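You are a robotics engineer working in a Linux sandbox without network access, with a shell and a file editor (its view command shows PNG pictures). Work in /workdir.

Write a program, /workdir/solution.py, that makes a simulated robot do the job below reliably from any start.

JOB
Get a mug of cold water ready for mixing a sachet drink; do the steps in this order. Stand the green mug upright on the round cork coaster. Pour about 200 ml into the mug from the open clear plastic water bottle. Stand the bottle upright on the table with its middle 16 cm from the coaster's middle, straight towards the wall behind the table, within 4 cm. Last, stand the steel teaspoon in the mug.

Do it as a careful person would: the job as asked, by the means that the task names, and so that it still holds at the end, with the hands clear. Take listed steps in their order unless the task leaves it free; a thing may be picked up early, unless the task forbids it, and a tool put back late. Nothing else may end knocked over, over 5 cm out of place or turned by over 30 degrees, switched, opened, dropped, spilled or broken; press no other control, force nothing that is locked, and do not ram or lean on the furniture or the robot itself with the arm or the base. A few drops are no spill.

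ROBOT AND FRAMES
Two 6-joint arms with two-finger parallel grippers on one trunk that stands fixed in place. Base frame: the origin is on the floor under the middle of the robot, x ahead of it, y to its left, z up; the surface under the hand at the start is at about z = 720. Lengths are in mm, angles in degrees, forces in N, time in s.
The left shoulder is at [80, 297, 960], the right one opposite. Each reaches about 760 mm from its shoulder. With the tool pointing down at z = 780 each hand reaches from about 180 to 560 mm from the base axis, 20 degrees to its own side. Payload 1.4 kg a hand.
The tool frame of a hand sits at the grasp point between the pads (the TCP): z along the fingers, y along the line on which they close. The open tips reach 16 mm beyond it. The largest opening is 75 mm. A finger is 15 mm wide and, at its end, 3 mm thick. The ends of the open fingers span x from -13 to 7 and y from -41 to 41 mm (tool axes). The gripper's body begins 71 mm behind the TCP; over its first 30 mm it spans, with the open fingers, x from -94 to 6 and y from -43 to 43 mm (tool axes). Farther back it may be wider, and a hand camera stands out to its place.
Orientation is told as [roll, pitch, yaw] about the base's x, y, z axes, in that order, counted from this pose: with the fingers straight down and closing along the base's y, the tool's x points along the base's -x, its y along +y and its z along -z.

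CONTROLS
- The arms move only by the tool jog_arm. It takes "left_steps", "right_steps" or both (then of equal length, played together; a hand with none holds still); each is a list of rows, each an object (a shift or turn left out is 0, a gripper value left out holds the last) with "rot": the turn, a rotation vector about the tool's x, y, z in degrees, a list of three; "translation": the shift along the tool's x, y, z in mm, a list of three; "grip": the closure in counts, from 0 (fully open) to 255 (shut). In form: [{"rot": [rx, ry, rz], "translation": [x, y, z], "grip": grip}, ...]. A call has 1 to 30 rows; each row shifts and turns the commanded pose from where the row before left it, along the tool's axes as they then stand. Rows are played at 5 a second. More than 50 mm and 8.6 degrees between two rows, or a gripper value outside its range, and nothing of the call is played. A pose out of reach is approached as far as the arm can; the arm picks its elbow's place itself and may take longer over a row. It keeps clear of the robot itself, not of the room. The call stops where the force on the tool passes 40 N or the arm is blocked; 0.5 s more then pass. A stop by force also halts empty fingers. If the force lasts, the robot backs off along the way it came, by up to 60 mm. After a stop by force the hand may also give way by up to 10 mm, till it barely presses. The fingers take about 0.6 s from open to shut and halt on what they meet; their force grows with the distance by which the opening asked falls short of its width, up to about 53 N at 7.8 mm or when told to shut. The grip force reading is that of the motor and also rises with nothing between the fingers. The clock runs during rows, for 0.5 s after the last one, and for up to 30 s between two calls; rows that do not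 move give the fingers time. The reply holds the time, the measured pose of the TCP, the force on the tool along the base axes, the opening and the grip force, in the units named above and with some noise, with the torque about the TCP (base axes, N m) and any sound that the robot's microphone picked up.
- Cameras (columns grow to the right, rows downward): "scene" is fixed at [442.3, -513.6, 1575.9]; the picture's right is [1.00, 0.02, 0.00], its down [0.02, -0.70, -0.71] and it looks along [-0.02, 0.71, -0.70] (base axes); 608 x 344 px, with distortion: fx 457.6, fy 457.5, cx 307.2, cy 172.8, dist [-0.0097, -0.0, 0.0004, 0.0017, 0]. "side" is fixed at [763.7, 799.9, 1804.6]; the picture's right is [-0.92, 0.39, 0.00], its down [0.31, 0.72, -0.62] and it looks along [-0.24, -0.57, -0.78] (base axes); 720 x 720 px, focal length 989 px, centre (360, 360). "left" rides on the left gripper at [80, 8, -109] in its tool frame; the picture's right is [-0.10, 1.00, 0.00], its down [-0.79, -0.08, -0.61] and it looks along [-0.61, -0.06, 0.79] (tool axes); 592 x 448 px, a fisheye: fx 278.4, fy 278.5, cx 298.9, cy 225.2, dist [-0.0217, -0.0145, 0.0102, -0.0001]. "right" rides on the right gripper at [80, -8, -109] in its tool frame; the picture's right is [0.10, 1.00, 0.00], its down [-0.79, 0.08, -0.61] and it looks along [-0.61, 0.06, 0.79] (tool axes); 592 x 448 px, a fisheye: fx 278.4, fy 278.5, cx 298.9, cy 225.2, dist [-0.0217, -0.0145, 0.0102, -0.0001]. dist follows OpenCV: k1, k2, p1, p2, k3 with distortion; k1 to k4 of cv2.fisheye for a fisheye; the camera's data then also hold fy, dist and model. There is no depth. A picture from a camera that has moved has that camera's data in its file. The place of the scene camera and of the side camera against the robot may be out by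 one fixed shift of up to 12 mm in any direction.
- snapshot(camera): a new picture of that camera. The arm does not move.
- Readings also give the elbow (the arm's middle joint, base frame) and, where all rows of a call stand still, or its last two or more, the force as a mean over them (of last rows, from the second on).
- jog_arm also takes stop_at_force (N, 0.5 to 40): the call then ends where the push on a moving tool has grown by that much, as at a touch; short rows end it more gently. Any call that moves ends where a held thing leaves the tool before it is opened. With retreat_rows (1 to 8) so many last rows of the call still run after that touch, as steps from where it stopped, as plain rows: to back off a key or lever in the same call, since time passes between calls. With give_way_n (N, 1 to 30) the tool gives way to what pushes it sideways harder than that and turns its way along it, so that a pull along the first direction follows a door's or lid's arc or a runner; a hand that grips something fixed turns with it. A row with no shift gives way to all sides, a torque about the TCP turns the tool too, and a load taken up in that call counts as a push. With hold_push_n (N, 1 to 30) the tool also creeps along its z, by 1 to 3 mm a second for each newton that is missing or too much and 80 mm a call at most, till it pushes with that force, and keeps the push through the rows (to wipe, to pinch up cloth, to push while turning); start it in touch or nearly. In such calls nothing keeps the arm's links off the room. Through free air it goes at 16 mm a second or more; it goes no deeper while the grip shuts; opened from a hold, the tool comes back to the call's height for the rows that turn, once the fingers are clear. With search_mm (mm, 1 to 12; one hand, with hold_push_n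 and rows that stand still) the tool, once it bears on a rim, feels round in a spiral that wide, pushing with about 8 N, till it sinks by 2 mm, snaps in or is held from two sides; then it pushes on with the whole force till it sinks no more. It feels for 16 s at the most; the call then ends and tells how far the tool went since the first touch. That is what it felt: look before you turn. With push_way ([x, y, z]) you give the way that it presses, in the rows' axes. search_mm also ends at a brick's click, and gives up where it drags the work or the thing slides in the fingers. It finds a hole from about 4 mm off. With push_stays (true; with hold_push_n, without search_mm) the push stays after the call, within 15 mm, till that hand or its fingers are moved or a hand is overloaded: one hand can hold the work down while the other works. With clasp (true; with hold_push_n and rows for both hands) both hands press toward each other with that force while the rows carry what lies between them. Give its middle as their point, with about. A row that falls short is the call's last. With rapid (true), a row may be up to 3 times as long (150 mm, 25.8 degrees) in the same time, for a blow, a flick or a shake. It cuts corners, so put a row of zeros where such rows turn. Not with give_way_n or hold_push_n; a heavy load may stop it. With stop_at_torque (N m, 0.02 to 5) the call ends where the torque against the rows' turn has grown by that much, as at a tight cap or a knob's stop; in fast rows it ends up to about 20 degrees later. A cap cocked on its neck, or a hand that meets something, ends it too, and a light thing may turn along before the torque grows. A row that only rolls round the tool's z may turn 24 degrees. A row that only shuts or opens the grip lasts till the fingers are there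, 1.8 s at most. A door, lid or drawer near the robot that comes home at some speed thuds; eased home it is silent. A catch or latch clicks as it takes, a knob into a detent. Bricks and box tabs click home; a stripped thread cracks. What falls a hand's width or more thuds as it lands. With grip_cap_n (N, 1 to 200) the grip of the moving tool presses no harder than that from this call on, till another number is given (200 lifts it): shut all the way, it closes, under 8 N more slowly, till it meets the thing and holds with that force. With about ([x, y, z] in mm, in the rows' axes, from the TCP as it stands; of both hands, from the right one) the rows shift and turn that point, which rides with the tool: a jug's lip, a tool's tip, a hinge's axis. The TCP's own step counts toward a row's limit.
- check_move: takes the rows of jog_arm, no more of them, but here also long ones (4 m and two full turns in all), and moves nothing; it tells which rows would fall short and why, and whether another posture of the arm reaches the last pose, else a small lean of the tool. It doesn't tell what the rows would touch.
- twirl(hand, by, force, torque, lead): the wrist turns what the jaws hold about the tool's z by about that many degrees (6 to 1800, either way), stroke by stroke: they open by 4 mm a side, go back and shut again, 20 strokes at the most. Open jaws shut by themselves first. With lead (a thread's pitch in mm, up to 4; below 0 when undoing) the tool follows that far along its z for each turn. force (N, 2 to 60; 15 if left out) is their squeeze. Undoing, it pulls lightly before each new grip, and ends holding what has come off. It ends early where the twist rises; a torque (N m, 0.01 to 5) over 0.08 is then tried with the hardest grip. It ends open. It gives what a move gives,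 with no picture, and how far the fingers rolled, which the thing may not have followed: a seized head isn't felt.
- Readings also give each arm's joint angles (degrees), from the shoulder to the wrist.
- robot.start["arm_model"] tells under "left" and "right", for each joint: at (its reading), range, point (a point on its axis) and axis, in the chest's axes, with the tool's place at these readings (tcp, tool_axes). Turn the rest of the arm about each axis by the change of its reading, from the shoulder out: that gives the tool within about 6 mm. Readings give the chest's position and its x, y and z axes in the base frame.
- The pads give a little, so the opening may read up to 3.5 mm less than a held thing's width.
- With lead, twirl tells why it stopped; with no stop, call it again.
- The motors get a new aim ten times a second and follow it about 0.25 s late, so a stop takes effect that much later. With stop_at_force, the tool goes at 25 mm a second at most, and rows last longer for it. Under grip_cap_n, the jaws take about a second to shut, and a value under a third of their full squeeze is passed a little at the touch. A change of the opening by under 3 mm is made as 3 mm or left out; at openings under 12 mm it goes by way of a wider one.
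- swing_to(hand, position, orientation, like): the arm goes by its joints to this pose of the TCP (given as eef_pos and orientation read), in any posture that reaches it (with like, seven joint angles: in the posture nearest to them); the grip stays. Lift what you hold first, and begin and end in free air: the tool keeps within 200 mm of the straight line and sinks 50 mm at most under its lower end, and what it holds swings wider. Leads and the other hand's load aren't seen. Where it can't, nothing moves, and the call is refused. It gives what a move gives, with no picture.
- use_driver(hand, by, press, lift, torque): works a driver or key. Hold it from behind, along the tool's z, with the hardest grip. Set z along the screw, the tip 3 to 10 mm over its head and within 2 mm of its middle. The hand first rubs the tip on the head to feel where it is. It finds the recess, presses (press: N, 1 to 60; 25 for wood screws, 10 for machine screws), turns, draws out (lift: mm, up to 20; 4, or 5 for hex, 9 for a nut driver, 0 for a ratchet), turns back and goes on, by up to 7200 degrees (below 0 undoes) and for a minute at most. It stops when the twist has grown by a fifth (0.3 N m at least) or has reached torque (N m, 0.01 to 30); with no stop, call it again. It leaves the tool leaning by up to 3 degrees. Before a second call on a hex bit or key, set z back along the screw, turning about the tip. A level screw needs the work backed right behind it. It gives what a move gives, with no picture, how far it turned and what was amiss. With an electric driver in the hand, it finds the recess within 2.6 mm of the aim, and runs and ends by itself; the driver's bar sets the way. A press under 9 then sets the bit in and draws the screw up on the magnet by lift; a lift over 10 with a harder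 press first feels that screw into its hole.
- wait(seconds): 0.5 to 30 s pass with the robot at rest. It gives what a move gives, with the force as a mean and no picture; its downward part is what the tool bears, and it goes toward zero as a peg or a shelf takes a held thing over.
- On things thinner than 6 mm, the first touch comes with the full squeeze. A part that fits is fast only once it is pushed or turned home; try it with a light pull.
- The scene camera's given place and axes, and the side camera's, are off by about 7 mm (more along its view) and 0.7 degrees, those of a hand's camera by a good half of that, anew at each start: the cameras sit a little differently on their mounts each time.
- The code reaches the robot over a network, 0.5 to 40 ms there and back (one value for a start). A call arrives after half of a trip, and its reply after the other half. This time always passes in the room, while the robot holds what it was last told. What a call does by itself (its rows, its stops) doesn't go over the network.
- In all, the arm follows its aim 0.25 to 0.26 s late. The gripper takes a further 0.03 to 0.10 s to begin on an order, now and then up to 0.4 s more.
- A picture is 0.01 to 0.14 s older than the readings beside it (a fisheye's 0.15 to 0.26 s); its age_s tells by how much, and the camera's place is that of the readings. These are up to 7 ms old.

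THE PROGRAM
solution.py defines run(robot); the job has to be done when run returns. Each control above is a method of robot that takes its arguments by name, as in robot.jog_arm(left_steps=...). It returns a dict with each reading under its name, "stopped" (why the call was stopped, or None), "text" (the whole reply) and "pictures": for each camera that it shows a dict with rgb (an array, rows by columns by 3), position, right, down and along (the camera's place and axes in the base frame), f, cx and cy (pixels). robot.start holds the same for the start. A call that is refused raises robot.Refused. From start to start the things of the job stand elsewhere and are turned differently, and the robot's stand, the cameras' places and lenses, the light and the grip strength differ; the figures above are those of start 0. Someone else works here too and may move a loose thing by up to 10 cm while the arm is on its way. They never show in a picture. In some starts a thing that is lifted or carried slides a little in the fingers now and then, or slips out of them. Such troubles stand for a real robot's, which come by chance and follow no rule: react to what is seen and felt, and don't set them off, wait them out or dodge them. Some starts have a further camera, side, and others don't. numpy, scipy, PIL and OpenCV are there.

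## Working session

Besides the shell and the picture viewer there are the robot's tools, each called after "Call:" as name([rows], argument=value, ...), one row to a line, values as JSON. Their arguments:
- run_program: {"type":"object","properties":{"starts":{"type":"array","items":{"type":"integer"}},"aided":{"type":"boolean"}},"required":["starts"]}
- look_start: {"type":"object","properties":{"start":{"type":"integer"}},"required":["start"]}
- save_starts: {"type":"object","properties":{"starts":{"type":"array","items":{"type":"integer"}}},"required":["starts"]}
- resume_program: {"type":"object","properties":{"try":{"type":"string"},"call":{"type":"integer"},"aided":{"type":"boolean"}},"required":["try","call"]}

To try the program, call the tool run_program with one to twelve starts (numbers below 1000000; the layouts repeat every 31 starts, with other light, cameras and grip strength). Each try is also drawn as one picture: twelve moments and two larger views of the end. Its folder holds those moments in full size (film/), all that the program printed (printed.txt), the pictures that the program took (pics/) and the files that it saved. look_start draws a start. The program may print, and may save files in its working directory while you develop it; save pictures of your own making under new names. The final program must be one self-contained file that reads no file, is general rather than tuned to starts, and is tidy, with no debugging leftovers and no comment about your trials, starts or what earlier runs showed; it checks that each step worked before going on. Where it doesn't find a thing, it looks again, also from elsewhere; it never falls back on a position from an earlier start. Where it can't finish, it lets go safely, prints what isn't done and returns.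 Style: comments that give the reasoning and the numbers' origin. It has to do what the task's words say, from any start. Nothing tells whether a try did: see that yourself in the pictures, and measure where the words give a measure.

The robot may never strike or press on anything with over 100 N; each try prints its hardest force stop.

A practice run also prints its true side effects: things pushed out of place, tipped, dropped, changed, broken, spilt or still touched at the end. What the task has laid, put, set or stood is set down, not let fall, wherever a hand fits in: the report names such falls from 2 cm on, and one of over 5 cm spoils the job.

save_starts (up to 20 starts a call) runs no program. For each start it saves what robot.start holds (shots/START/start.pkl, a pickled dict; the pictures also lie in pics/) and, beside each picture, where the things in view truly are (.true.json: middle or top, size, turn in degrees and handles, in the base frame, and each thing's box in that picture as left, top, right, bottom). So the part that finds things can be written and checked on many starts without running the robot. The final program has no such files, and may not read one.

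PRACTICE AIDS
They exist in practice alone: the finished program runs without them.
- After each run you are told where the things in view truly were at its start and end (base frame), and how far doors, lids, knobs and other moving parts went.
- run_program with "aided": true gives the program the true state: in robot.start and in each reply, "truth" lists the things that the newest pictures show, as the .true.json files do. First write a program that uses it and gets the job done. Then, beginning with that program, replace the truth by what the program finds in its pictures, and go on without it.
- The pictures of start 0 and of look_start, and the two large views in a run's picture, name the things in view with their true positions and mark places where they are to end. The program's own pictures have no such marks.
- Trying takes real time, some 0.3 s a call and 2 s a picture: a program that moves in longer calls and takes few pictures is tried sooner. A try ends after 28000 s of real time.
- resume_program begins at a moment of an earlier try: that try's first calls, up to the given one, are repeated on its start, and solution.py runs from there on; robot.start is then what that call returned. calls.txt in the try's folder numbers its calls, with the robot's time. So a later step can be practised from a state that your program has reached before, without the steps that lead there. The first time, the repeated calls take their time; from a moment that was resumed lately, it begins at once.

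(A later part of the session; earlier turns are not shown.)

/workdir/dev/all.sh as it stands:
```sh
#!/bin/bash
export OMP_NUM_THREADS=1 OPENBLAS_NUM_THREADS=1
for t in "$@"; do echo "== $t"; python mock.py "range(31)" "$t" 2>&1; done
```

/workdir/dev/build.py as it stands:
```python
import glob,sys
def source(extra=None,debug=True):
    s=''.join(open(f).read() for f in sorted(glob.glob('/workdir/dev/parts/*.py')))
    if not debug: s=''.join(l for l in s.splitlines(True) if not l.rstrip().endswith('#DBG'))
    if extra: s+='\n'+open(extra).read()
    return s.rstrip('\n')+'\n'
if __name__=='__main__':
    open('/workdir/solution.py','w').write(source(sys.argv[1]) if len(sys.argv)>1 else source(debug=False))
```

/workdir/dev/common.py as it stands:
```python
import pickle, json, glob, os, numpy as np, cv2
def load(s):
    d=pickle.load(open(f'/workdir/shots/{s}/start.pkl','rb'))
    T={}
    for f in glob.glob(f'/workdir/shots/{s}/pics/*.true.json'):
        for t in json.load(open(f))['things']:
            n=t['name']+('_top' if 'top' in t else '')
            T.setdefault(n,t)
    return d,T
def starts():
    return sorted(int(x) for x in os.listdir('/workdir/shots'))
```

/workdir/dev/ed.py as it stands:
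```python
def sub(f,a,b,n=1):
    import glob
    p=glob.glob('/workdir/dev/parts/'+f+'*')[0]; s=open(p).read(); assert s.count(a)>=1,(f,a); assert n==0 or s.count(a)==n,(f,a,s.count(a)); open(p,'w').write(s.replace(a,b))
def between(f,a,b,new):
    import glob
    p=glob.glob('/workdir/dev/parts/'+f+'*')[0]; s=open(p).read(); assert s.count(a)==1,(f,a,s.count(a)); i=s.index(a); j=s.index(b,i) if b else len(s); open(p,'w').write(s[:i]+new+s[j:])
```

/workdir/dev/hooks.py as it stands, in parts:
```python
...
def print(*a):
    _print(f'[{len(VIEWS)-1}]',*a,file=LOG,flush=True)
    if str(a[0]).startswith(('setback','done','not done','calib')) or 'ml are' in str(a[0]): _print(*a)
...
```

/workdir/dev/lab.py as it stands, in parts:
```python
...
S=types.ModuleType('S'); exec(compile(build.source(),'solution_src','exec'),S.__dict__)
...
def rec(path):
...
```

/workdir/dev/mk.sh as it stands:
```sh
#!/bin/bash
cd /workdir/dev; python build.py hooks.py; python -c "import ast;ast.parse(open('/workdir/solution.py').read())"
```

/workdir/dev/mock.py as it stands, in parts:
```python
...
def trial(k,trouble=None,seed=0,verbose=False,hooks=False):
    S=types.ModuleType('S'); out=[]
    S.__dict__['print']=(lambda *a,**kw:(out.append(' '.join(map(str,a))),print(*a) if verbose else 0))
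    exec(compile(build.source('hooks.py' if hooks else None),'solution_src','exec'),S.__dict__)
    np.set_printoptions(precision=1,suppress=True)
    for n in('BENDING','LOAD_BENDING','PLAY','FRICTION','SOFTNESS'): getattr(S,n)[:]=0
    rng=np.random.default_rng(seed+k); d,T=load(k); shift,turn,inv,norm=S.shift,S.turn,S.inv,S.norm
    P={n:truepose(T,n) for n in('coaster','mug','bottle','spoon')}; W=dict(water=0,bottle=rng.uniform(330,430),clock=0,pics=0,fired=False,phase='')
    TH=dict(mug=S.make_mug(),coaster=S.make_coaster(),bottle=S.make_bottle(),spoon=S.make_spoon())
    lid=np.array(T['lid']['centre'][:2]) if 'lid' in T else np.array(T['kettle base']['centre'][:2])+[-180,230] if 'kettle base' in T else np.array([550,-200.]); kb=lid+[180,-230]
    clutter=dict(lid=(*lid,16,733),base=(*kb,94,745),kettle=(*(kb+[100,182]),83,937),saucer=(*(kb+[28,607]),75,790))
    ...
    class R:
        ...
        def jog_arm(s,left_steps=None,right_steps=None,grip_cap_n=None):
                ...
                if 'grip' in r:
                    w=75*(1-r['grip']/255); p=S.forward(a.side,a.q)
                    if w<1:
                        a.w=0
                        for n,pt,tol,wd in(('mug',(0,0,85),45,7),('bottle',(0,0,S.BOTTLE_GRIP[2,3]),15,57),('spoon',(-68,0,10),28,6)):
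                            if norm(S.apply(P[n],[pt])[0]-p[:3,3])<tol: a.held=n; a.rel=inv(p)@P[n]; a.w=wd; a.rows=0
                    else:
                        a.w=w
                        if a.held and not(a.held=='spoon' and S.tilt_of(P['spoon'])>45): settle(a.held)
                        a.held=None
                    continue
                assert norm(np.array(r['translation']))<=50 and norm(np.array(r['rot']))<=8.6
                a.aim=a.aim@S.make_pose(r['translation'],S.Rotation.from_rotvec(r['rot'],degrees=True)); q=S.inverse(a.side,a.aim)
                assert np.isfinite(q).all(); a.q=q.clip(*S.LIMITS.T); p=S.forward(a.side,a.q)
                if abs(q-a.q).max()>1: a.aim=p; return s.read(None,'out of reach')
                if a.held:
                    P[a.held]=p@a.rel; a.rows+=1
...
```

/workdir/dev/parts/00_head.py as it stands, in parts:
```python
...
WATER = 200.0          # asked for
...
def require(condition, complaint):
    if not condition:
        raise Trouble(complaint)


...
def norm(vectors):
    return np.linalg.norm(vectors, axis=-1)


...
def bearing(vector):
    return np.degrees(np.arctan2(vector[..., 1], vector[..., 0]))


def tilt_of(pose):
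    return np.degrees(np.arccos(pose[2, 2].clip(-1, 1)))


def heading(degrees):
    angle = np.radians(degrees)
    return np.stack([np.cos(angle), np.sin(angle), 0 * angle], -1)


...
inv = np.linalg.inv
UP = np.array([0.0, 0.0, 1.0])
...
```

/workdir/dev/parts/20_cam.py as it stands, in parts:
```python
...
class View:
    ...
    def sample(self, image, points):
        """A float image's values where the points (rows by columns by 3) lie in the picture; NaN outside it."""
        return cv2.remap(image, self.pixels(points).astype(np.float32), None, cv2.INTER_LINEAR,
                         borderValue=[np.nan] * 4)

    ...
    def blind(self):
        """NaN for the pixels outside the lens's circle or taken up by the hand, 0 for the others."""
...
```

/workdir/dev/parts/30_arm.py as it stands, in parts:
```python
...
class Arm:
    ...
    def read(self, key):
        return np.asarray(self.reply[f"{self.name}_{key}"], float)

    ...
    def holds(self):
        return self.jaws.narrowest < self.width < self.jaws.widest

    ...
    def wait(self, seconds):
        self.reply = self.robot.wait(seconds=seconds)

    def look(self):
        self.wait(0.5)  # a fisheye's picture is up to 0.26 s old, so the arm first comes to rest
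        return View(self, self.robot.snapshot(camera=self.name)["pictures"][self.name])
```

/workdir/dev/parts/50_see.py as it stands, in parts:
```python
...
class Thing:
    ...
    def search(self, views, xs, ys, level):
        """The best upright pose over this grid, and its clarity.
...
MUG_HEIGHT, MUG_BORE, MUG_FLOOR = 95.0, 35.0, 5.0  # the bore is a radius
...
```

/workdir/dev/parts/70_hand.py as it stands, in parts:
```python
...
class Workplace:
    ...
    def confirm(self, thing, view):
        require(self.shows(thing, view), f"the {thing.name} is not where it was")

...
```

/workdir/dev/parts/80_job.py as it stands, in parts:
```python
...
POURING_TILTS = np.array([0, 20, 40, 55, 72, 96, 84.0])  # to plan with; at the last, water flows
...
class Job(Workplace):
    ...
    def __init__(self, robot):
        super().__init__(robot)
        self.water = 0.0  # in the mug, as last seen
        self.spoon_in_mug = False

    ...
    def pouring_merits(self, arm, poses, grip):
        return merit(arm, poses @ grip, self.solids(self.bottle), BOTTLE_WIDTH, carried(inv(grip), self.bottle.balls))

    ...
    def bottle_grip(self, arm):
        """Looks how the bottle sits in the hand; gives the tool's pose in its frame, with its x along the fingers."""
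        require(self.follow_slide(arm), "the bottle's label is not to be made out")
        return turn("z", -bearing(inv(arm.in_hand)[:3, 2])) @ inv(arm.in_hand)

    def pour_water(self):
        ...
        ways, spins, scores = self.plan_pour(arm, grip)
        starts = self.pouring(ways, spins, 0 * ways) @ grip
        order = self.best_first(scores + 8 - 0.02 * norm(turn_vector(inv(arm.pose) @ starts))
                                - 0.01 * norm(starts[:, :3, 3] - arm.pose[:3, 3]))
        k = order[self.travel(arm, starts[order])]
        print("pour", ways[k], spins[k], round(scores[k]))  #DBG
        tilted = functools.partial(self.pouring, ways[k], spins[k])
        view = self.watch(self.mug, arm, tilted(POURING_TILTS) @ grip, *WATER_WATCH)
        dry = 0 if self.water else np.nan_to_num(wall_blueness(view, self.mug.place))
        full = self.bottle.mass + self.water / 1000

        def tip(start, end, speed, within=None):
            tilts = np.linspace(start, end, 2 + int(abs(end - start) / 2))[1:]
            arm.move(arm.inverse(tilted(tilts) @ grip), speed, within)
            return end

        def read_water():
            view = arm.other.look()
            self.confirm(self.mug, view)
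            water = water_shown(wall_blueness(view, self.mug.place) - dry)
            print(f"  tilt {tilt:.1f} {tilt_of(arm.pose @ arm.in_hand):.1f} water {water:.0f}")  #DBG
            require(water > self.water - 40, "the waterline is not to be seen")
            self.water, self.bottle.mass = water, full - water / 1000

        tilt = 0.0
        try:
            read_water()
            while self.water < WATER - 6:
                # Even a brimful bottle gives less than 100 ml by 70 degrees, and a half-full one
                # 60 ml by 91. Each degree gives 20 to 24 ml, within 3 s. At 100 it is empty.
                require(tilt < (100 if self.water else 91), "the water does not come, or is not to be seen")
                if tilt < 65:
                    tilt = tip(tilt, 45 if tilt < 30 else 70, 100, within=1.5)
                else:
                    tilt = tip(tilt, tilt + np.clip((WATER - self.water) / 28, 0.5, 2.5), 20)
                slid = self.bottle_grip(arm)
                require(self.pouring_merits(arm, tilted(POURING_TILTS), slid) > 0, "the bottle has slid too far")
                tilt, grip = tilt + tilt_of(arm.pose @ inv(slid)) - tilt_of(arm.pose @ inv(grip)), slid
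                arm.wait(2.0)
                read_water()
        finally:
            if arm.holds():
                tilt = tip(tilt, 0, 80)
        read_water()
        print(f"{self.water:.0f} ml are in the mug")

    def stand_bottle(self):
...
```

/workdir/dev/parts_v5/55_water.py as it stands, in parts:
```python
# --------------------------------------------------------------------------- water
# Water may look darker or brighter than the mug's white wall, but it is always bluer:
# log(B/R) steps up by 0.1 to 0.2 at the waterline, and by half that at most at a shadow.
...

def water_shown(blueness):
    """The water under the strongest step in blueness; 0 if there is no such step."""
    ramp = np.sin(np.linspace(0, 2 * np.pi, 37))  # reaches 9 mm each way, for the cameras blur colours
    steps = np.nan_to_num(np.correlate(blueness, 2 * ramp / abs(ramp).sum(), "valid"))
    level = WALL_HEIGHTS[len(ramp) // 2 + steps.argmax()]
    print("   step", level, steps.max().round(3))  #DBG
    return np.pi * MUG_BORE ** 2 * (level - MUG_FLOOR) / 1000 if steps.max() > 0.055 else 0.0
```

```bash
cd /workdir/dev; cat > e2.py <<'EOF'
from ed import *
between('55','# Water may look darker','def water_shown','''# Water may look darker or brighter than the mug's white wall, but it is always bluer: blue
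# less red steps up by 4 to 11 % of the wall's brightness at the waterline, and by 3 % at
# most at a shadow. (Their ratio would not do: it is mere noise in the mug's dark depth.)

WALL_HEIGHTS = np.arange(0, MUG_HEIGHT, 0.5)


def wall_blueness(view, place):
    """Blue less red on the mug's far inner wall at each height, each as a share of what it is near the rim."""
    around = heading(bearing(place - view.eye) + np.arange(-75, 76, 2.5))
    rays = place + MUG_BORE * around + WALL_HEIGHTS[:, None, None] * UP - view.eye
    eye = view.eye - place - MUG_HEIGHT * UP
    entries = eye - rays * eye[2] / rays[..., 2:]  # where the rays pass the mouth
    colours = np.ma.masked_invalid(view.sample(np.exp(view.logs) + view.blind[..., None], view.eye + rays))
    colours[(entries @ eye > 0) & (norm(entries) > MUG_BORE - 2.5)] = np.ma.masked
    red, _, blue = (colours / np.ma.median(colours[abs(WALL_HEIGHTS - 79) < 9], (0, 1))).T
    # The median passes over the jet and the bottle's neck.
    return np.where(red.count(0) > 8, np.ma.median((blue - red) / np.maximum(red, 1), 0).filled(np.nan), np.nan)


''')
sub('55','steps.max() > 0.055','steps.max() > 0.035')
sub('80','''        self.water = 0.0  # in the mug, as last seen
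''','''        self.poured = False
        self.water = 0.0  # in the mug, as last seen
''')
sub('80','''        dry = 0 if self.water else np.nan_to_num(wall_blueness(view, self.mug.place))
''','''        dry = 0 if self.poured else np.nan_to_num(wall_blueness(view, self.mug.place))  # takes out the shadows
''')
between('80','        def read_water():','        print(f"{self.water:.0f} ml are','''        def read_water():
            view = arm.other.look()
            self.confirm(self.mug, view)
            self.water = water_shown(wall_blueness(view, self.mug.place) - dry)
            self.bottle.mass = full - self.water / 1000
            print(f"  tilt {tilt:.1f} {tilt_of(arm.pose @ arm.in_hand):.1f} water {self.water:.0f}")  #DBG

        tilt = 0.0
        try:
            read_water()
            while self.water < WATER - 6:
                # Even a brimful bottle gives less than 100 ml by 70 degrees, and a half-full one 60 ml
                # by 91. At 100 it is empty. Each degree gives 20 to 24 ml, the last 6 ml of a step late.
                require(tilt < (100 if self.water else 91), "the water does not come, or is not to be seen")
                before, self.poured = self.water, tilt > 30
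                if tilt < 65:
                    tilt = tip(tilt, 45 if tilt < 30 else 70, 100, within=1.5)
                else:
                    tilt = tip(tilt, tilt + np.clip((WATER - 6 - self.water) / 26, 0.4, 2.5), 20)
                slid = self.bottle_grip(arm)
                require(self.pouring_merits(arm, tilted(POURING_TILTS), slid) > 0, "the bottle has slid too far")
                tilt, grip = tilt + tilt_of(arm.pose @ inv(slid)) - tilt_of(arm.pose @ inv(grip)), slid
                arm.wait(3.0)
                read_water()
                require(self.water or before < 40, "the waterline is lost from sight")
        finally:
            if arm.holds():
                tilt = tip(tilt, 0, 80)
        read_water()
''')
sub('80','before, self.poured = self.water, tilt > 30','before, self.poured = self.water, self.poured or tilt > 30')
EOF
python e2.py; cat > w7.py <<'EOF'
from lab import *
for r in sys.argv[1:]:
    D,arms,V=rec(r); out=[]; dry=None; n=0
    S.print=lambda *a:out.append('%2.0f:%3.0f'%(a[1],a[2]*1000))
    for i,v in enumerate(V[:-1]):
        e=v.extra
        if e['tag']=='pour_water' and e['other'][0]=='bottle' and not e['held']:
            b=wall_blueness(v,V[i+1].extra['things']['mug'][:3,3]); n+=1
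            if n==1: dry=np.nan_to_num(b)
            else: water_shown(b-dry)
    print(r,' '.join(out))
EOF
for r in 024_start24 024_start16 024_start28 017_start12 016_start2; do python -W error w7.py $r; done
```

```text
024_start24 44:  8 35: 14 32: 16 23: 21 24: 20 22: 22 20: 15 21: 73 32: 88 49: 80 56: 78 56: 81
024_start16 40:  9 40:  8 86:  9 82:  8 86: 18 86:  6 14: 23 22: 46 39: 57 51: 59 60: 68 61: 72
024_start28 33: 13 16: 11 86:  7 73: 11 58: 11 16: 11 18: 10  9: 21 26: 44 39: 65 52: 85 55: 97 54: 92
017_start12 83: 10 82:  8 38: 14 83: 12 32: 11 84: 20  9: 24 12: 41 34: 44 49: 41 52: 54 58: 60 60: 60
016_start2 32:  4 34:  8 37:  9 40: 11 86: 10 40: 11 42:  9 42: 16 28: 32 42: 62 54: 93 58:102 58:101Exception ignored in: <_io.FileIO name='/workdir/dev/parts/00_head.py' mode='rb' closefd=True>
Traceback (most recent call last):
  File "/workdir/dev/build.py", line 3, in <genexpr>
    s=''.join(open(f).read() for f in sorted(glob.glob('/workdir/dev/parts/*.py')))
ResourceWarning: unclosed file <_io.TextIOWrapper name='/workdir/dev/parts/00_head.py' mode='r' encoding='UTF-8'>
Exception ignored in: <_io.FileIO name='/workdir/dev/parts/10_kin.py' mode='rb' closefd=True>
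Traceback (most recent call last):
  File "/workdir/dev/build.py", line 3, in <genexpr>
    s=''.join(open(f).read() for f in sorted(glob.glob('/workdir/dev/parts/*.py')))
ResourceWarning: unclosed file <_io.TextIOWrapper name='/workdir/dev/parts/10_kin.py' mode='r' encoding='UTF-8'>
Exception ignored in: <_io.FileIO name='/workdir/dev/parts/20_cam.py' mode='rb' closefd=True>
Traceback (most recent call last):
  File "/workdir/dev/build.py", line 3, in <genexpr>
    s=''.join(open(f).read() for f in sorted(glob.glob('/workdir/dev/parts/*.py')))
ResourceWarning: unclosed file <_io.TextIOWrapper name='/workdir/dev/parts/20_cam.py' mode='r' encoding='UTF-8'>
Exception ignored in: <_io.FileIO name='/workdir/dev/parts/30_arm.py' mode='rb' closefd=True>
Traceback (most recent call last):
  File "/workdir/dev/build.py", line 3, in <genexpr>
    s=''.join(open(f).read() for f in sorted(glob.glob('/workdir/dev/parts/*.py')))
ResourceWarning: unclosed file <_io.TextIOWrapper name='/workdir/dev/parts/30_arm.py' mode='r' encoding='UTF-8'>
Exception ignored in: <_io.FileIO name='/workdir/dev/parts/40_calib.py' mode='rb' closefd=True>
Traceback (most recent call last):
  File "/workdir/dev/build.py", line 3, in <genexpr>
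    s=''.join(open(f).read() for f in sorted(glob.glob('/workdir/dev/parts/*.py')))
ResourceWarning: unclosed file <_io.TextIOWrapper name='/workdir/dev/parts/40_calib.py' mode='r' encoding='UTF-8'>
Exception ignored in: <_io.FileIO name='/workdir/dev/parts/50_see.py' mode='rb' closefd=True>
Traceback (most recent call last):
  File "/workdir/dev/build.py", line 3, in <genexpr>
    s=''.join(open(f).read() for f in sorted(glob.glob('/workdir/dev/parts/*.py')))
ResourceWarning: unclosed file <_io.TextIOWrapper name='/workdir/dev/parts/50_see.py' mode='r' encoding='UTF-8'>
Exception ignored in: <_io.FileIO name='/workdir/dev/parts/55_water.py' mode='rb' closefd=True>
Traceback (most recent call last):
  File "/workdir/dev/build.py", line 3, in <genexpr>
    s=''.join(open(f).read() for f in sorted(glob.glob('/workdir/dev/parts/*.py')))
ResourceWarning: unclosed file <_io.TextIOWrapper name='/workdir/dev/parts/55_water.py' mode='r' encoding='UTF-8'>
Exception ignored in: <_io.FileIO name='/workdir/dev/parts/60_plan.py' mode='rb' closefd=True>
Traceback (most recent call last):
  File "/workdir/dev/build.py", line 3, in <genexpr>
    s=''.join(open(f).read() for f in sorted(glob.glob('/workdir/dev/parts/*.py')))
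ResourceWarning: unclosed file <_io.TextIOWrapper name='/workdir/dev/parts/60_plan.py' mode='r' encoding='UTF-8'>
Exception ignored in: <_io.FileIO name='/workdir/dev/parts/70_hand.py' mode='rb' closefd=True>
Traceback (most recent call last):
  File "/workdir/dev/build.py", line 3, in <genexpr>
    s=''.join(open(f).read() for f in sorted(glob.glob('/workdir/dev/parts/*.py')))
ResourceWarning: unclosed file <_io.TextIOWrapper name='/workdir/dev/parts/70_hand.py' mode='r' encoding='UTF-8'>
Exception ignored in: <_io.FileIO name='/workdir/dev/parts/80_job.py' mode='rb' closefd=True>
Traceback (most recent call last):
  File "/workdir/dev/build.py", line 3, in <genexpr>
    s=''.join(open(f).read() for f in sorted(glob.glob('/workdir/dev/parts/*.py')))
ResourceWarning: unclosed file <_io.TextIOWrapper name='/workdir/dev/parts/80_job.py' mode='r' encoding='UTF-8'>
Exception ignored in: <_io.FileIO name='/workdir/runs/024_start24/rec.pkl' mode='rb' closefd=True>
Traceback (most recent call last):
  File "/workdir/dev/lab.py", line 8, in rec
    D=pickle.load(open(f'/workdir/runs/{path}/rec.pkl','rb')); arms={}
ResourceWarning: unclosed file <_io.BufferedReader name='/workdir/runs/024_start24/rec.pkl'>
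Exception ignored in: <_io.FileIO name='/workdir/dev/parts/00_head.py' mode='rb' closefd=True>
Traceback (most recent call last):
  File "/workdir/dev/build.py", line 3, in <genexpr>
    s=''.join(open(f).read() for f in sorted(glob.glob('/workdir/dev/parts/*.py')))
ResourceWarning: unclosed file <_io.TextIOWrapper name='/workdir/dev/parts/00_head.py' mode='r' encoding='UTF-8'>
Exception ignored in: <_io.FileIO name='/workdir/dev/parts/10_kin.py' mode='rb' closefd=True>
Traceback (most recent call last):
  File "/workdir/dev/build.py", line 3, in <genexpr>
    s=''.join(open(f).read() for f in sorted(glob.glob('/workdir/dev/parts/*.py')))
ResourceWarning: unclosed file <_io.TextIOWrapper name='/workdir/dev/parts/10_kin.py' mode='r' encoding='UTF-8'>
Exception ignored in: <_io.FileIO name='/workdir/dev/parts/20_cam.py' mode='rb' closefd=True>
Traceback (most recent call last):
  File "/workdir/dev/build.py", line 3, in <genexpr>
    s=''.join(open(f).read() for f in sorted(glob.glob('/workdir/dev/parts/*.py')))
ResourceWarning: unclosed file <_io.TextIOWrapper name='/workdir/dev/parts/20_cam.py' mode='r' encoding='UTF-8'>
Exception ignored in: <_io.FileIO name='/workdir/dev/parts/30_arm.py' mode='rb' closefd=True>
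Traceback (most recent call last):
  File "/workdir/dev/build.py", line 3, in <genexpr>
    s=''.join(open(f).read() for f in sorted(glob.glob('/workdir/dev/parts/*.py')))
ResourceWarning: unclosed file <_io.TextIOWrapper name='/workdir/dev/parts/30_arm.py' mode='r' encoding='UTF-8'>
Exception ignored in: <_io.FileIO name='/workdir/dev/parts/40_calib.py' mode='rb' closefd=True>
Traceback (most recent call last):
  File "/workdir/dev/build.py", line 3, in <genexpr>
    s=''.join(open(f).read() for f in sorted(glob.glob('/workdir/dev/parts/*.py')))
ResourceWarning: unclosed file <_io.TextIOWrapper name='/workdir/dev/parts/40_calib.py' mode='r' encoding='UTF-8'>
Exception ignored in: <_io.FileIO name='/workdir/dev/parts/50_see.py' mode='rb' closefd=True>
Traceback (most recent call last):
  File "/workdir/dev/build.py", line 3, in <genexpr>
    s=''.join(open(f).read() for f in sorted(glob.glob('/workdir/dev/parts/*.py')))
ResourceWarning: unclosed file <_io.TextIOWrapper name='/workdir/dev/parts/50_see.py' mode='r' encoding='UTF-8'>
Exception ignored in: <_io.FileIO name='/workdir/dev/parts/55_water.py' mode='rb' closefd=True>
Traceback (most recent call last):
  File "/workdir/dev/build.py", line 3, in <genexpr>
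    s=''.join(open(f).read() for f in sorted(glob.glob('/workdir/dev/parts/*.py')))
ResourceWarning: unclosed file <_io.TextIOWrapper name='/workdir/dev/parts/55_water.py' mode='r' encoding='UTF-8'>
Exception ignored in: <_io.FileIO name='/workdir/dev/parts/60_plan.py' mode='rb' closefd=True>
Traceback (most recent call last):
  File "/workdir/dev/build.py", line 3, in <genexpr>
    s=''.join(open(f).read() for f in sorted(glob.glob('/workdir/dev/parts/*.py')))
ResourceWarning: unclosed file <_io.TextIOWrapper name='/workdir/dev/parts/60_plan.py' mode='r' encoding='UTF-8'>
Exception ignored in: <_io.FileIO name='/workdir/dev/parts/70_hand.py' mode='rb' closefd=True>
Traceback (most recent call last):
  File "/workdir/dev/build.py", line 3, in <genexpr>
    s=''.join(open(f).read() for f in sorted(glob.glob('/workdir/dev/parts/*.py')))
ResourceWarning: unclosed file <_io.TextIOWrapper name='/workdir/dev/parts/70_hand.py' mode='r' encoding='UTF-8'>
Exception ignored in: <_io.FileIO name='/workdir/dev/parts/80_job.py' mode='rb' closefd=True>
Traceback (most recent call last):
  File "/workdir/dev/build.py", line 3, in <genexpr>
    s=''.join(open(f).read() for f in sorted(glob.glob('/workdir/dev/parts/*.py')))
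ResourceWarning: unclosed file <_io.TextIOWrapper name='/workdir/dev/parts/80_job.py' mode='r' encoding='UTF-8'>
Exception ignored in: <_io.FileIO name='/workdir/runs/024_start16/rec.pkl' mode='rb' closefd=True>
Traceback (most recent call last):
  File "/workdir/dev/lab.py", line 8, in rec
    D=pickle.load(open(f'/workdir/runs/{path}/rec.pkl','rb')); arms={}
ResourceWarning: unclosed file <_io.BufferedReader name='/workdir/runs/024_start16/rec.pkl'>
Exception ignored in: <_io.FileIO name='/workdir/dev/parts/00_head.py' mode='rb' closefd=True>
Traceback (most recent call last):
  File "/workdir/dev/build.py", line 3, in <genexpr>
    s=''.join(open(f).read() for f in sorted(glob.glob('/workdir/dev/parts/*.py')))
ResourceWarning: unclosed file <_io.TextIOWrapper name='/workdir/dev/parts/00_head.py' mode='r' encoding='UTF-8'>
Exception ignored in: <_io.FileIO name='/workdir/dev/parts/10_kin.py' mode='rb' closefd=True>
Traceback (most recent call last):
  File "/workdir/dev/build.py", line 3, in <genexpr>
    s=''.join(open(f).read() for f in sorted(glob.glob('/workdir/dev/parts/*.py')))
ResourceWarning: unclosed file <_io.TextIOWrapper name='/workdir/dev/parts/10_kin.py' mode='r' encoding='UTF-8'>
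Exception ignored in: <_io.FileIO name='/workdir/dev/parts/20_cam.py' mode='rb' closefd=True>
Traceback (most recent call last):
  File "/workdir/dev/build.py", line 3, in <genexpr>
    s=''.join(open(f).read() for f in sorted(glob.glob('/workdir/dev/parts/*.py')))
ResourceWarning: unclosed file <_io.TextIOWrapper name='/workdir/dev/parts/20_cam.py' mode='r' encoding='UTF-8'>
Exception ignored in: <_io.FileIO name='/workdir/dev/parts/30_arm.py' mode='rb' closefd=True>
Traceback (most recent call last):
  File "/workdir/dev/build.py", line 3, in <genexpr>
    s=''.join(open(f).read() for f in sorted(glob.glob('/workdir/dev/parts/*.py')))
ResourceWarning: unclosed file <_io.TextIOWrapper name='/workdir/dev/parts/30_arm.py' mode='r' encoding='UTF-8'>
Exception ignored in: <_io.FileIO name='/workdir/dev/parts/40_calib.py' mode='rb' closefd=True>
Traceback (most recent call last):
  File "/workdir/dev/build.py", line 3, in <genexpr>
    s=''.join(open(f).read() for f in sorted(glob.glob('/workdir/dev/parts/*.py')))
ResourceWarning: unclosed file <_io.TextIOWrapper name='/workdir/dev/parts/40_calib.py' mode='r' encoding='UTF-8'>
Exception ignored in: <_io.FileIO name='/workdir/dev/parts/50_see.py' mode='rb' closefd=True>
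Traceback (most recent call last):
  File "/workdir/dev/build.py", line 3, in <genexpr>
    s=''.join(open(f).read() for f in sorted(glob.glob('/workdir/dev/parts/*.py')))
ResourceWarning: unclosed file <_io.TextIOWrapper name='/workdir/dev/parts/50_see.py' mode='r' encoding='UTF-8'>
Exception ignored in: <_io.FileIO name='/workdir/dev/parts/55_water.py' mode='rb' closefd=True>
Traceback (most recent call last):
  File "/workdir/dev/build.py", line 3, in <genexpr>
    s=''.join(open(f).read() for f in sorted(glob.glob('/workdir/dev/parts/*.py')))
ResourceWarning: unclosed file <_io.TextIOWrapper name='/workdir/dev/parts/55_water.py' mode='r' encoding='UTF-8'>
Exception ignored in: <_io.FileIO name='/workdir/dev/parts/60_plan.py' mode='rb' closefd=True>
Traceback (most recent call last):
  File "/workdir/dev/build.py", line 3, in <genexpr>
    s=''.join(open(f).read() for f in sorted(glob.glob('/workdir/dev/parts/*.py')))
ResourceWarning: unclosed file <_io.TextIOWrapper name='/workdir/dev/parts/60_plan.py' mode='r' encoding='UTF-8'>
Exception ignored in: <_io.FileIO name='/workdir/dev/parts/70_hand.py' mode='rb' closefd=True>
Traceback (most recent call last):
  File "/workdir/dev/build.py", line 3, in <genexpr>
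    s=''.join(open(f).read() for f in sorted(glob.glob('/workdir/dev/parts/*.py')))
ResourceWarning: unclosed file <_io.TextIOWrapper name='/workdir/dev/parts/70_hand.py' mode='r' encoding='UTF-8'>
Exception ignored in: <_io.FileIO name='/workdir/dev/parts/80_job.py' mode='rb' closefd=True>
Traceback (most recent call last):
  File "/workdir/dev/build.py", line 3, in <genexpr>
    s=''.join(open(f).read() for f in sorted(glob.glob('/workdir/dev/parts/*.py')))
ResourceWarning: unclosed file <_io.TextIOWrapper name='/workdir/dev/parts/80_job.py' mode='r' encoding='UTF-8'>
Exception ignored in: <_io.FileIO name='/workdir/runs/024_start28/rec.pkl' mode='rb' closefd=True>
Traceback (most recent call last):
  File "/workdir/dev/lab.py", line 8, in rec
    D=pickle.load(open(f'/workdir/runs/{path}/rec.pkl','rb')); arms={}
ResourceWarning: unclosed file <_io.BufferedReader name='/workdir/runs/024_start28/rec.pkl'>
Exception ignored in: <_io.FileIO name='/workdir/dev/parts/00_head.py' mode='rb' closefd=True>
Traceback (most recent call last):
  File "/workdir/dev/build.py", line 3, in <genexpr>
    s=''.join(open(f).read() for f in sorted(glob.glob('/workdir/dev/parts/*.py')))
ResourceWarning: unclosed file <_io.TextIOWrapper name='/workdir/dev/parts/00_head.py' mode='r' encoding='UTF-8'>
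Exception ignored in: <_io.FileIO name='/workdir/dev/parts/10_kin.py' mode='rb' closefd=True>
Traceback (most recent call last):
  File "/workdir/dev/build.py", line 3, in <genexpr>
    s=''.join(open(f).read() for f in sorted(glob.glob('/workdir/dev/parts/*.py')))
ResourceWarning: unclosed file <_io.TextIOWrapper name='/workdir/dev/parts/10_kin.py' mode='r' encoding='UTF-8'>
Exception ignored in: <_io.FileIO name='/workdir/dev/parts/20_cam.py' mode='rb' closefd=True>
Traceback (most recent call last):
  File "/workdir/dev/build.py", line 3, in <genexpr>
    s=''.join(open(f).read() for f in sorted(glob.glob('/workdir/dev/parts/*.py')))
ResourceWarning: unclosed file <_io.TextIOWrapper name='/workdir/dev/parts/20_cam.py' mode='r' encoding='UTF-8'>
Exception ignored in: <_io.FileIO name='/workdir/dev/parts/30_arm.py' mode='rb' closefd=True>
Traceback (most recent call last):
  File "/workdir/dev/build.py", line 3, in <genexpr>
    s=''.join(open(f).read() for f in sorted(glob.glob('/workdir/dev/parts/*.py')))
ResourceWarning: unclosed file <_io.TextIOWrapper name='/workdir/dev/parts/30_arm.py' mode='r' encoding='UTF-8'>
Exception ignored in: <_io.FileIO name='/workdir/dev/parts/40_calib.py' mode='rb' closefd=True>
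Traceback (most recent call last):
  File "/workdir/dev/build.py", line 3, in <genexpr>
    s=''.join(open(f).read() for f in sorted(glob.glob('/workdir/dev/parts/*.py')))
ResourceWarning: unclosed file <_io.TextIOWrapper name='/workdir/dev/parts/40_calib.py' mode='r' encoding='UTF-8'>
Exception ignored in: <_io.FileIO name='/workdir/dev/parts/50_see.py' mode='rb' closefd=True>
Traceback (most recent call last):
  File "/workdir/dev/build.py", line 3, in <genexpr>
    s=''.join(open(f).read() for f in sorted(glob.glob('/workdir/dev/parts/*.py')))
ResourceWarning: unclosed file <_io.TextIOWrapper name='/workdir/dev/parts/50_see.py' mode='r' encoding='UTF-8'>
Exception ignored in: <_io.FileIO name='/workdir/dev/parts/55_water.py' mode='rb' closefd=True>
Traceback (most recent call last):
  File "/workdir/dev/build.py", line 3, in <genexpr>
    s=''.join(open(f).read() for f in sorted(glob.glob('/workdir/dev/parts/*.py')))
ResourceWarning: unclosed file <_io.TextIOWrapper name='/workdir/dev/parts/55_water.py' mode='r' encoding='UTF-8'>
Exception ignored in: <_io.FileIO name='/workdir/dev/parts/60_plan.py' mode='rb' closefd=True>
Traceback (most recent call last):
  File "/workdir/dev/build.py", line 3, in <genexpr>
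    s=''.join(open(f).read() for f in sorted(glob.glob('/workdir/dev/parts/*.py')))
ResourceWarning: unclosed file <_io.TextIOWrapper name='/workdir/dev/parts/60_plan.py' mode='r' encoding='UTF-8'>
Exception ignored in: <_io.FileIO name='/workdir/dev/parts/70_hand.py' mode='rb' closefd=True>
Traceback (most recent call last):
  File "/workdir/dev/build.py", line 3, in <genexpr>
    s=''.join(open(f).read() for f in sorted(glob.glob('/workdir/dev/parts/*.py')))
ResourceWarning: unclosed file <_io.TextIOWrapper name='/workdir/dev/parts/70_hand.py' mode='r' encoding='UTF-8'>
Exception ignored in: <_io.FileIO name='/workdir/dev/parts/80_job.py' mode='rb' closefd=True>
Traceback (most recent call last):
  File "/workdir/dev/build.py", line 3, in <genexpr>
    s=''.join(open(f).read() for f in sorted(glob.glob('/workdir/dev/parts/*.py')))
ResourceWarning: unclosed file <_io.TextIOWrapper name='/workdir/dev/parts/80_job.py' mode='r' encoding='UTF-8'>
Exception ignored in: <_io.FileIO name='/workdir/runs/017_start12/rec.pkl' mode='rb' closefd=True>
Traceback (most recent call last):
  File "/workdir/dev/lab.py", line 8, in rec
    D=pickle.load(open(f'/workdir/runs/{path}/rec.pkl','rb')); arms={}
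ResourceWarning: unclosed file <_io.BufferedReader name='/workdir/runs/017_start12/rec.pkl'>
Exception ignored in: <_io.FileIO name='/workdir/dev/parts/00_head.py' mode='rb' closefd=True>
Traceback (most recent call last):
  File "/workdir/dev/build.py", line 3, in <genexpr>
    s=''.join(open(f).read() for f in sorted(glob.glob('/workdir/dev/parts/*.py')))
ResourceWarning: unclosed file <_io.TextIOWrapper name='/workdir/dev/parts/00_head.py' mode='r' encoding='UTF-8'>
Exception ignored in: <_io.FileIO name='/workdir/dev/parts/10_kin.py' mode='rb' closefd=True>
Traceback (most recent call last):
  File "/workdir/dev/build.py", line 3, in <genexpr>
    s=''.join(open(f).read() for f in sorted(glob.glob('/workdir/dev/parts/*.py')))
ResourceWarning: unclosed file <_io.TextIOWrapper name='/workdir/dev/parts/10_kin.py' mode='r' encoding='UTF-8'>
Exception ignored in: <_io.FileIO name='/workdir/dev/parts/20_cam.py' mode='rb' closefd=True>
Traceback (most recent call last):
  File "/workdir/dev/build.py", line 3, in <genexpr>
    s=''.join(open(f).read() for f in sorted(glob.glob('/workdir/dev/parts/*.py')))
ResourceWarning: unclosed file <_io.TextIOWrapper name='/workdir/dev/parts/20_cam.py' mode='r' encoding='UTF-8'>
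Exception ignored in: <_io.FileIO name='/workdir/dev/parts/30_arm.py' mode='rb' closefd=True>
Traceback (most recent call last):
  File "/workdir/dev/build.py", line 3, in <genexpr>
    s=''.join(open(f).read() for f in sorted(glob.glob('/workdir/dev/parts/*.py')))
ResourceWarning: unclosed file <_io.TextIOWrapper name='/workdir/dev/parts/30_arm.py' mode='r' encoding='UTF-8'>
Exception ignored in: <_io.FileIO name='/workdir/dev/parts/40_calib.py' mode='rb' closefd=True>
Traceback (most recent call last):
  File "/workdir/dev/build.py", line 3, in <genexpr>
    s=''.join(open(f).read() for f in sorted(glob.glob('/workdir/dev/parts/*.py')))
ResourceWarning: unclosed file <_io.TextIOWrapper name='/workdir/dev/parts/40_calib.py' mode='r' encoding='UTF-8'>
Exception ignored in: <_io.FileIO name='/workdir/dev/parts/50_see.py' mode='rb' closefd=True>
Traceback (most recent call last):
  File "/workdir/dev/build.py", line 3, in <genexpr>
    s=''.join(open(f).read() for f in sorted(glob.glob('/workdir/dev/parts/*.py')))
ResourceWarning: unclosed file <_io.TextIOWrapper name='/workdir/dev/parts/50_see.py' mode='r' encoding='UTF-8'>
Exception ignored in: <_io.FileIO name='/workdir/dev/parts/55_water.py' mode='rb' closefd=True>
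Traceback (most recent call last):
  File "/workdir/dev/build.py", line 3, in <genexpr>
    s=''.join(open(f).read() for f in sorted(glob.glob('/workdir/dev/parts/*.py')))
ResourceWarning: unclosed file <_io.TextIOWrapper name='/workdir/dev/parts/55_water.py' mode='r' encoding='UTF-8'>
Exception ignored in: <_io.FileIO name='/workdir/dev/parts/60_plan.py' mode='rb' closefd=True>
Traceback (most recent call last):
  File "/workdir/dev/build.py", line 3, in <genexpr>
    s=''.join(open(f).read() for f in sorted(glob.glob('/workdir/dev/parts/*.py')))
ResourceWarning: unclosed file <_io.TextIOWrapper name='/workdir/dev/parts/60_plan.py' mode='r' encoding='UTF-8'>
Exception ignored in: <_io.FileIO name='/workdir/dev/parts/70_hand.py' mode='rb' closefd=True>
Traceback (most recent call last):
  File "/workdir/dev/build.py", line 3, in <genexpr>
    s=''.join(open(f).read() for f in sorted(glob.glob('/workdir/dev/parts/*.py')))
ResourceWarning: unclosed file <_io.TextIOWrapper name='/workdir/dev/parts/70_hand.py' mode='r' encoding='UTF-8'>
Exception ignored in: <_io.FileIO name='/workdir/dev/parts/80_job.py' mode='rb' closefd=True>
Traceback (most recent call last):
  File "/workdir/dev/build.py", line 3, in <genexpr>
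    s=''.join(open(f).read() for f in sorted(glob.glob('/workdir/dev/parts/*.py')))
ResourceWarning: unclosed file <_io.TextIOWrapper name='/workdir/dev/parts/80_job.py' mode='r' encoding='UTF-8'>
Exception ignored in: <_io.FileIO name='/workdir/runs/016_start2/rec.pkl' mode='rb' closefd=True>
Traceback (most recent call last):
  File "/workdir/dev/lab.py", line 8, in rec
    D=pickle.load(open(f'/workdir/runs/{path}/rec.pkl','rb')); arms={}
ResourceWarning: unclosed file <_io.BufferedReader name='/workdir/runs/016_start2/rec.pkl'>
```

```bash
cd /workdir/dev; python - <<'EOF'
from ed import *
sub('55','steps.max() > 0.035','steps.max() > 0.03')
sub('55','''at the waterline, and by 3 % at
# most at a shadow.''','''at the waterline, and by 2.5 % at
# most at a shadow.''')
EOF
sed -i "s/        out.append(' '.join/        out.append(' '.join/; s/if a.held and not(a.held=='spoon' and S.tilt_of(P\['spoon'\])>45): settle(a.held)/if a.held=='mug': P['mug']=shift(*(np.interp(180-S.tilt_of(p),[38,50,62],[4,9,18])*S.heading(S.bearing(p[:3,2]))))@P['mug']\n                        if a.held and not(a.held=='spoon' and S.tilt_of(P['spoon'])>45): settle(a.held)/" mock.py
(./all.sh "('move','mug','mug')" "('move','coaster','mug')" "('slip','mug')" "('slip','spoon')" > m1.txt &  ./all.sh "('move','bottle','bottle')" "('move','spoon','spoon')" "('slip','bottle')" "('slide','bottle')" > m2.txt; wait); grep -E "==|BAD|Error|\{'" m1.txt m2.txt | cut -c1-230
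```

```text
Still running in the background as job /tmp/bash_jobs.1000/b4ebc42c49dc (pid 10594).
```

```bash
cd /workdir/dev; sleep 240; wc -l m1.txt m2.txt; grep -hE "==|BAD|Error|\{'" m1.txt m2.txt | cut -c1-200
```

```text
  128 m1.txt
  128 m2.txt
  256 total
== ('move','mug','mug')
10 ok  (0, 202, 0, 9) t 392 pics 85 cpu 18 fired {'arms': 12} ['the mug has been moved']
18 BAD (308, 0, 194, 286) t 790 pics 233 cpu 24 fired {} ['the mug has been moved', 'no way to take hold of the mug', 'no way to take hold of the mug', 'no way to take hold of the mug']
23 ok  (0, 199, 0, 9) t 393 pics 85 cpu 17 fired {'arms': 9} ['the mug has been moved']
27 ok  (0, 199, 0, 9) t 397 pics 84 cpu 17 fired {'spoon:bottle': 7} ['the mug has been moved']
== ('move','coaster','mug')
2 ok  (0, 200, 0, 9) t 381 pics 83 cpu 14 fired {'mug:bottle': 7} ['the coaster has been moved']
7 ok  (0, 198, 0, 9) t 560 pics 119 cpu 17 fired {'bottle:mug': 7, 'bottle:spoon': 1} ['the coaster has been moved', 'no clear way for the left hand', 'no clear way for the left hand']
10 ok  (0, 202, 0, 9) t 379 pics 81 cpu 14 fired {'arms': 12} ['the coaster has been moved']
13 BAD (0, 0, 248, 260) t 843 pics 239 cpu 33 fired {} ['the coaster has been moved', 'no way to take hold of the bottle', 'no way to take hold of the bottle', 'no way to take hold of the bottle']
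16 BAD (0, 0, 295, 209) t 842 pics 239 cpu 35 fired {} ['the coaster has been moved', 'no way to take hold of the bottle', 'no way to take hold of the bottle', 'no way to take hold of the bottle']
22 ok  (0, 201, 0, 9) t 389 pics 83 cpu 8 fired {'bottle:spoon': 8} ['the coaster has been moved']
23 ok  (0, 199, 0, 9) t 385 pics 81 cpu 9 fired {'arms': 9} ['the coaster has been moved']
26 BAD (0, 197, 291, 196) t 917 pics 243 cpu 19 fired {} ['the coaster has been moved', 'no clear way for the left hand', 'no clear way for the left hand', 'no clear way for the left hand']
== ('slip','mug')
2 ok  (0, 200, 0, 9) t 418 pics 88 cpu 10 fired {'mug:bottle': 7} ['the right hand has lost its hold']
10 ok  (0, 202, 0, 9) t 408 pics 86 cpu 10 fired {'arms': 12} ['the left hand has lost its hold']
23 ok  (0, 199, 0, 9) t 404 pics 86 cpu 10 fired {'arms': 9} ['the left hand has lost its hold']
27 ok  (0, 199, 0, 9) t 406 pics 85 cpu 9 fired {'spoon:bottle': 7} ['the left hand has lost its hold']
29 ok  (0, 197, 0, 9) t 415 pics 88 cpu 12 fired {'arms': 19} ['the right hand has lost its hold']
== ('slip','spoon')
2 ok  (0, 200, 0, 9) t 411 pics 88 cpu 10 fired {'mug:bottle': 7} ['the left hand has lost its hold']
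10 ok  (0, 202, 0, 9) t 404 pics 86 cpu 11 fired {'arms': 12} ['the left hand has lost its hold']
23 ok  (0, 199, 0, 9) t 406 pics 86 cpu 11 fired {'arms': 9} ['the left hand has lost its hold']
27 ok  (0, 199, 0, 9) t 407 pics 85 cpu 11 fired {'spoon:bottle': 7} ['the left hand has lost its hold']
29 ok  (0, 197, 0, 9) t 415 pics 88 cpu 14 fired {'arms': 19} ['the left hand has lost its hold']
== ('move','bottle','bottle')
2 ok  (0, 200, 0, 9) t 403 pics 87 cpu 20 fired {'mug:bottle': 7} ['the bottle has been moved']
7 ok  (0, 198, 0, 9) t 463 pics 93 cpu 17 fired {'bottle:spoon': 10} ['the bottle has been moved']
10 ok  (0, 202, 0, 9) t 392 pics 85 cpu 20 fired {'arms': 12} ['the bottle has been moved']
23 ok  (0, 199, 0, 9) t 392 pics 85 cpu 20 fired {'arms': 9} ['the bottle has been moved']
27 ok  (0, 199, 0, 9) t 398 pics 85 cpu 11 fired {'spoon:bottle': 7} ['the bottle has been moved']
29 ok  (0, 197, 0, 9) t 408 pics 87 cpu 20 fired {'arms': 19} ['the bottle has been moved']
30 ok  (0, 199, 0, 9) t 409 pics 86 cpu 10 fired {'bottle:spoon': 9} ['the bottle has been moved']
== ('move','spoon','spoon')
2 ok  (0, 200, 0, 9) t 399 pics 87 cpu 17 fired {'mug:bottle': 7} ['the spoon has been moved']
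10 ok  (0, 202, 0, 9) t 392 pics 85 cpu 18 fired {'arms': 12} ['the spoon has been moved']
23 ok  (0, 199, 0, 9) t 400 pics 85 cpu 9 fired {'arms': 9} ['the spoon is not where it was']
29 ok  (0, 197, 0, 9) t 404 pics 87 cpu 11 fired {'arms': 19} ['the spoon has been moved']
== ('slip','bottle')
2 ok  (0, 200, 0, 9) t 419 pics 93 cpu 11 fired {'mug:bottle': 7} ['the right hand has lost its hold']
10 ok  (0, 202, 0, 9) t 412 pics 91 cpu 14 fired {'arms': 12} ['the right hand has lost its hold']
23 ok  (0, 199, 0, 9) t 409 pics 91 cpu 13 fired {'arms': 9} ['the right hand has lost its hold']
27 ok  (0, 199, 0, 9) t 417 pics 90 cpu 10 fired {'spoon:bottle': 7} ['the right hand has lost its hold']
29 ok  (0, 197, 0, 9) t 420 pics 93 cpu 16 fired {'arms': 19} ['the right hand has lost its hold']
== ('slide','bottle')
2 ok  (0, 200, 0, 9) t 528 pics 129 cpu 14 fired {'mug:bottle': 7, 'bottle:mug': 2} ['no clear way for the right hand', 'no clear way for the right hand']
4 ok  (0, 202, 0, 9) t 357 pics 78 cpu 11 fired {'bottle:mug': 2} []
5 ok  (0, 200, 0, 9) t 411 pics 86 cpu 12 fired {'arms': 20, 'bottle:mug': 2} []
6 ok  (0, 197, 0, 9) t 358 pics 76 cpu 10 fired {'bottle:mug': 2} []
7 ok  (0, 198, 0, 9) t 422 pics 84 cpu 13 fired {'bottle:mug': 2} []
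10 ok  (0, 202, 0, 9) t 386 pics 85 cpu 14 fired {'arms': 12} ['the bottle has slid too far']
11 ok  (0, 198, 0, 9) t 360 pics 80 cpu 11 fired {'bottle:mug': 9} []
13 ok  (0, 201, 0, 9) t 498 pics 103 cpu 13 fired {'bottle:mug': 2} ['the bottle has slid too far', 'no clear way for the right hand']
17 ok  (0, 201, 0, 9) t 354 pics 76 cpu 10 fired {'arms': 20, 'bottle:mug': 2} []
18 ok  (0, 202, 0, 9) t 363 pics 80 cpu 10 fired {'bottle:mug': 2} []
19 ok  (0, 195, 0, 9) t 349 pics 78 cpu 9 fired {'bottle:mug': 2} []
20 ok  (0, 200, 0, 9) t 357 pics 79 cpu 8 fired {'bottle:mug': 2} []
23 ok  (0, 199, 0, 9) t 386 pics 85 cpu 11 fired {'arms': 9} ['the bottle has slid too far']
24 ok  (0, 201, 0, 9) t 415 pics 88 cpu 11 fired {'bottle:mug': 2} []
25 ok  (0, 198, 0, 9) t 363 pics 79 cpu 8 fired {'bottle:spoon': 6} []
26 ok  (0, 197, 0, 9) t 353 pics 78 cpu 10 fired {'bottle:mug': 2} []
27 ok  (0, 199, 0, 9) t 388 pics 83 cpu 12 fired {'spoon:bottle': 7} ['the bottle has slid too far']
29 ok  (0, 197, 0, 9) t 364 pics 80 cpu 12 fired {'arms': 19, 'bottle:mug': 2} []
30 ok  (0, 199, 0, 9) t 365 pics 78 cpu 9 fired {'bottle:mug': 2} []
```

```bash
cd /workdir/dev; ./mk.sh; cat > sm.py <<'EOF'
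"""short summary of runs' logs"""
import sys,glob,re
for d in sorted(glob.glob(f'/workdir/runs/{sys.argv[1]}*')):
    L=open(d+'/log.txt').read().splitlines(); print('##',d.split('/')[-1])
    w=[]; st=None
    for l in L:
        t=l.split()
        if t[1]=='step': st=t[3]
        if t[1]=='tilt' and (float(t[-1])>0 or float(t[2])==0): w.append(f'{float(t[3]):.0f}:{t[-1]}({st})')
    print('  water',' '.join(w))
    print('  holds',min([float(l.split()[-2]) for l in L if ' hold [' in l],default=0),[l.split('hold')[1] for l in L if ' hold [' in l][-1:],'closed',[l.split()[-2] for l in L if 'closed' in l])
    cl={}
    for l in L:
        m=re.search(r'spot (\w+) . (\d+) \[(.*)\] \S+ (\S+)',l)
        if m: cl.setdefault((m[1],m[2]=='1'),[]).append((float(m[4]),max(abs(float(x)) for x in m[3].split()[:2])))
    print('  clarity',' '.join(f"{k[0]}{'1' if k[1] else 'N'}:{min(x[0] for x in v if x[0]>0.2 or k[0]!='spoon'):.2f}/{max([x[1] for x in v if x[1]<30],default=0):.0f}" for k,v in cl.items()),[l.split()[-1] for l in L if 'handle' in l])
    print('  ',' | '.join(l for l in L if re.search(r'setback|\] (mug|bottle|spoon|pour) |== shift',l)).replace('  ',' ')[:900])
EOF
python sm.py 024
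```

```text
## 024_start16
  water 0:0(0.012) 82:62(0.081) 84:127(0.084) 86:175(0.079) 88:210(0.087) 0:214(0.097)
  holds 0.93 [' [-0.   0.   0.2  0. ] 0.94 58.4'] closed ['8.4', '59.0', '5.9', '7.3']
  clarity coasterN:0.33/2 mugN:0.57/5 bottleN:0.52/2 spoonN:0.81/4 mug1:0.48/5 coaster1:0.47/2 bottle1:0.57/6 spoon1:0.81/4 ['0.84']
   [21] mug left 37 1 [26. 68. 52. 11. 81. -8.] [-0.8 -0.1 -0.6] | [30] bottle right 46 4 [ 24. 40. 128. -52. 64. -12.] [ 0.6 0.7 -0.4] | [37] pour 105.0 -45.0 34 | [68] == shift_spoon 421 81 | [68] spoon left 36 1 [ -6. 44. 110. -7. 89. -3.] [-0.6 0. -0.8] | [76] spoon left 35 1 [-17. 63. 67. 51. 90. 13.] [-0. 0. -1.]
## 024_start24
  water 0:0(0.01) 45:19(0.071) 70:56(0.08) 72:60(0.084) 75:63(0.084) 77:60(0.108) 79:56(0.058) 82:63(0.15) 85:102(0.153) 87:169(0.109) 88:194(0.097) 0:194(0.105)
  holds 0.87 [' [ 0.3 -0.3 -0.4  0. ] 0.93 59.1'] closed ['6.5', '59.1', '5.4', '5.9']
  clarity coasterN:0.36/2 mugN:0.52/12 bottleN:0.55/3 spoonN:0.79/3 mug1:0.55/5 coaster1:0.43/2 bottle1:0.54/3 spoon1:0.64/2 ['0.92']
   [21] mug right 50 1 [26. 66. 54. 10. 81. -8.] [ 0.3 0.7 -0.6] | [30] bottle left 49 4 [ 55. 54. 96. -37. 85. -2.] [ 0.5 -0.8 -0.4] | [37] pour -105.0 45.0 27 | [68] == shift_spoon 435 80 | [68] spoon left 34 1 [ 17. 38. 116. 26. 90. 29.] [ 0. -0. -1.] | [76] spoon left 36 1 [ -1. 23. 155. -32. 89. -1.] [ 0.6 0. -0.8]
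## 024_start28
  water 0:0(0.031) 85:83(0.071) 87:133(0.094) 89:181(0.1) 90:194(0.113) 1:192(0.117)
  holds 0.92 [' [ 0.8 -0.4  0.8  0.5] 0.93 57.4'] closed ['6.7', '57.6', '5.3', '7.7']
  clarity coasterN:0.30/2 mugN:0.60/2 bottleN:0.49/4 spoonN:0.24/1 mug1:0.55/4 coaster1:0.45/4 bottle1:0.42/6 spoon1:0.81/4 ['1.0']
   [21] mug left 53 1 [23. 57. 61. 37. 88. -6.] [ 0.2 -0.4 -0.9] | [30] bottle right 49 4 [ 24. 35. 138. -52. 50. -20.] [ 0.4 0.9 -0.4] | [37] pour 120.0 -45.0 34 | [70] == shift_spoon 429 80 | [70] spoon left 34 1 [ 4. 63. 66. 28. 117. 47.] [-0.6 0. -0.8] | [78] spoon left 35 1 [-1. 60. 70. 50. 90. 3.] [-0. 0. -1.]
## 024_start5
  water 0:0(0.006) 83:23(0.061) 86:73(0.083) 88:131(0.095) 90:183(0.071) 91:217(0.097) 0:214(0.107)
  holds 0.89 [' [ 2.5  0.6 -3.2  2. ] 0.93 57.7'] closed ['8.6', '58.9', '5.1', '7.0']
  clarity coasterN:0.35/2 mugN:0.64/8 bottleN:0.52/5 spoonN:0.27/4 mug1:0.41/5 coaster1:0.46/4 bottle1:0.47/5 spoon1:0.74/2 ['1.0']
   [21] mug right 50 1 [19. 60. 69. 1. 93. 3.] [-0.3 0.7 -0.6] | [30] bottle right 45 4 [ -3. 40. 129. -50. 53. -18.] [ 0.7 0.6 -0.4] | [37] pour -15.0 45.0 30 | [72] == shift_spoon 440 76 | [72] spoon left 33 1 [ 25. 64. 64. 42. 75. -54.] [-0.3 0. -1. ] | [73] setback: the spoon has been moved | [79] == shift_spoon 493 81 | [79] spoon left 33 1 [ 14. 70. 54. 37. 61. -55.] [-0.6 0. -0.8] | [87] spoon left 35 1 [11. 67. 59. 54. 90. 12.] [-0. 0. -1.]
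```

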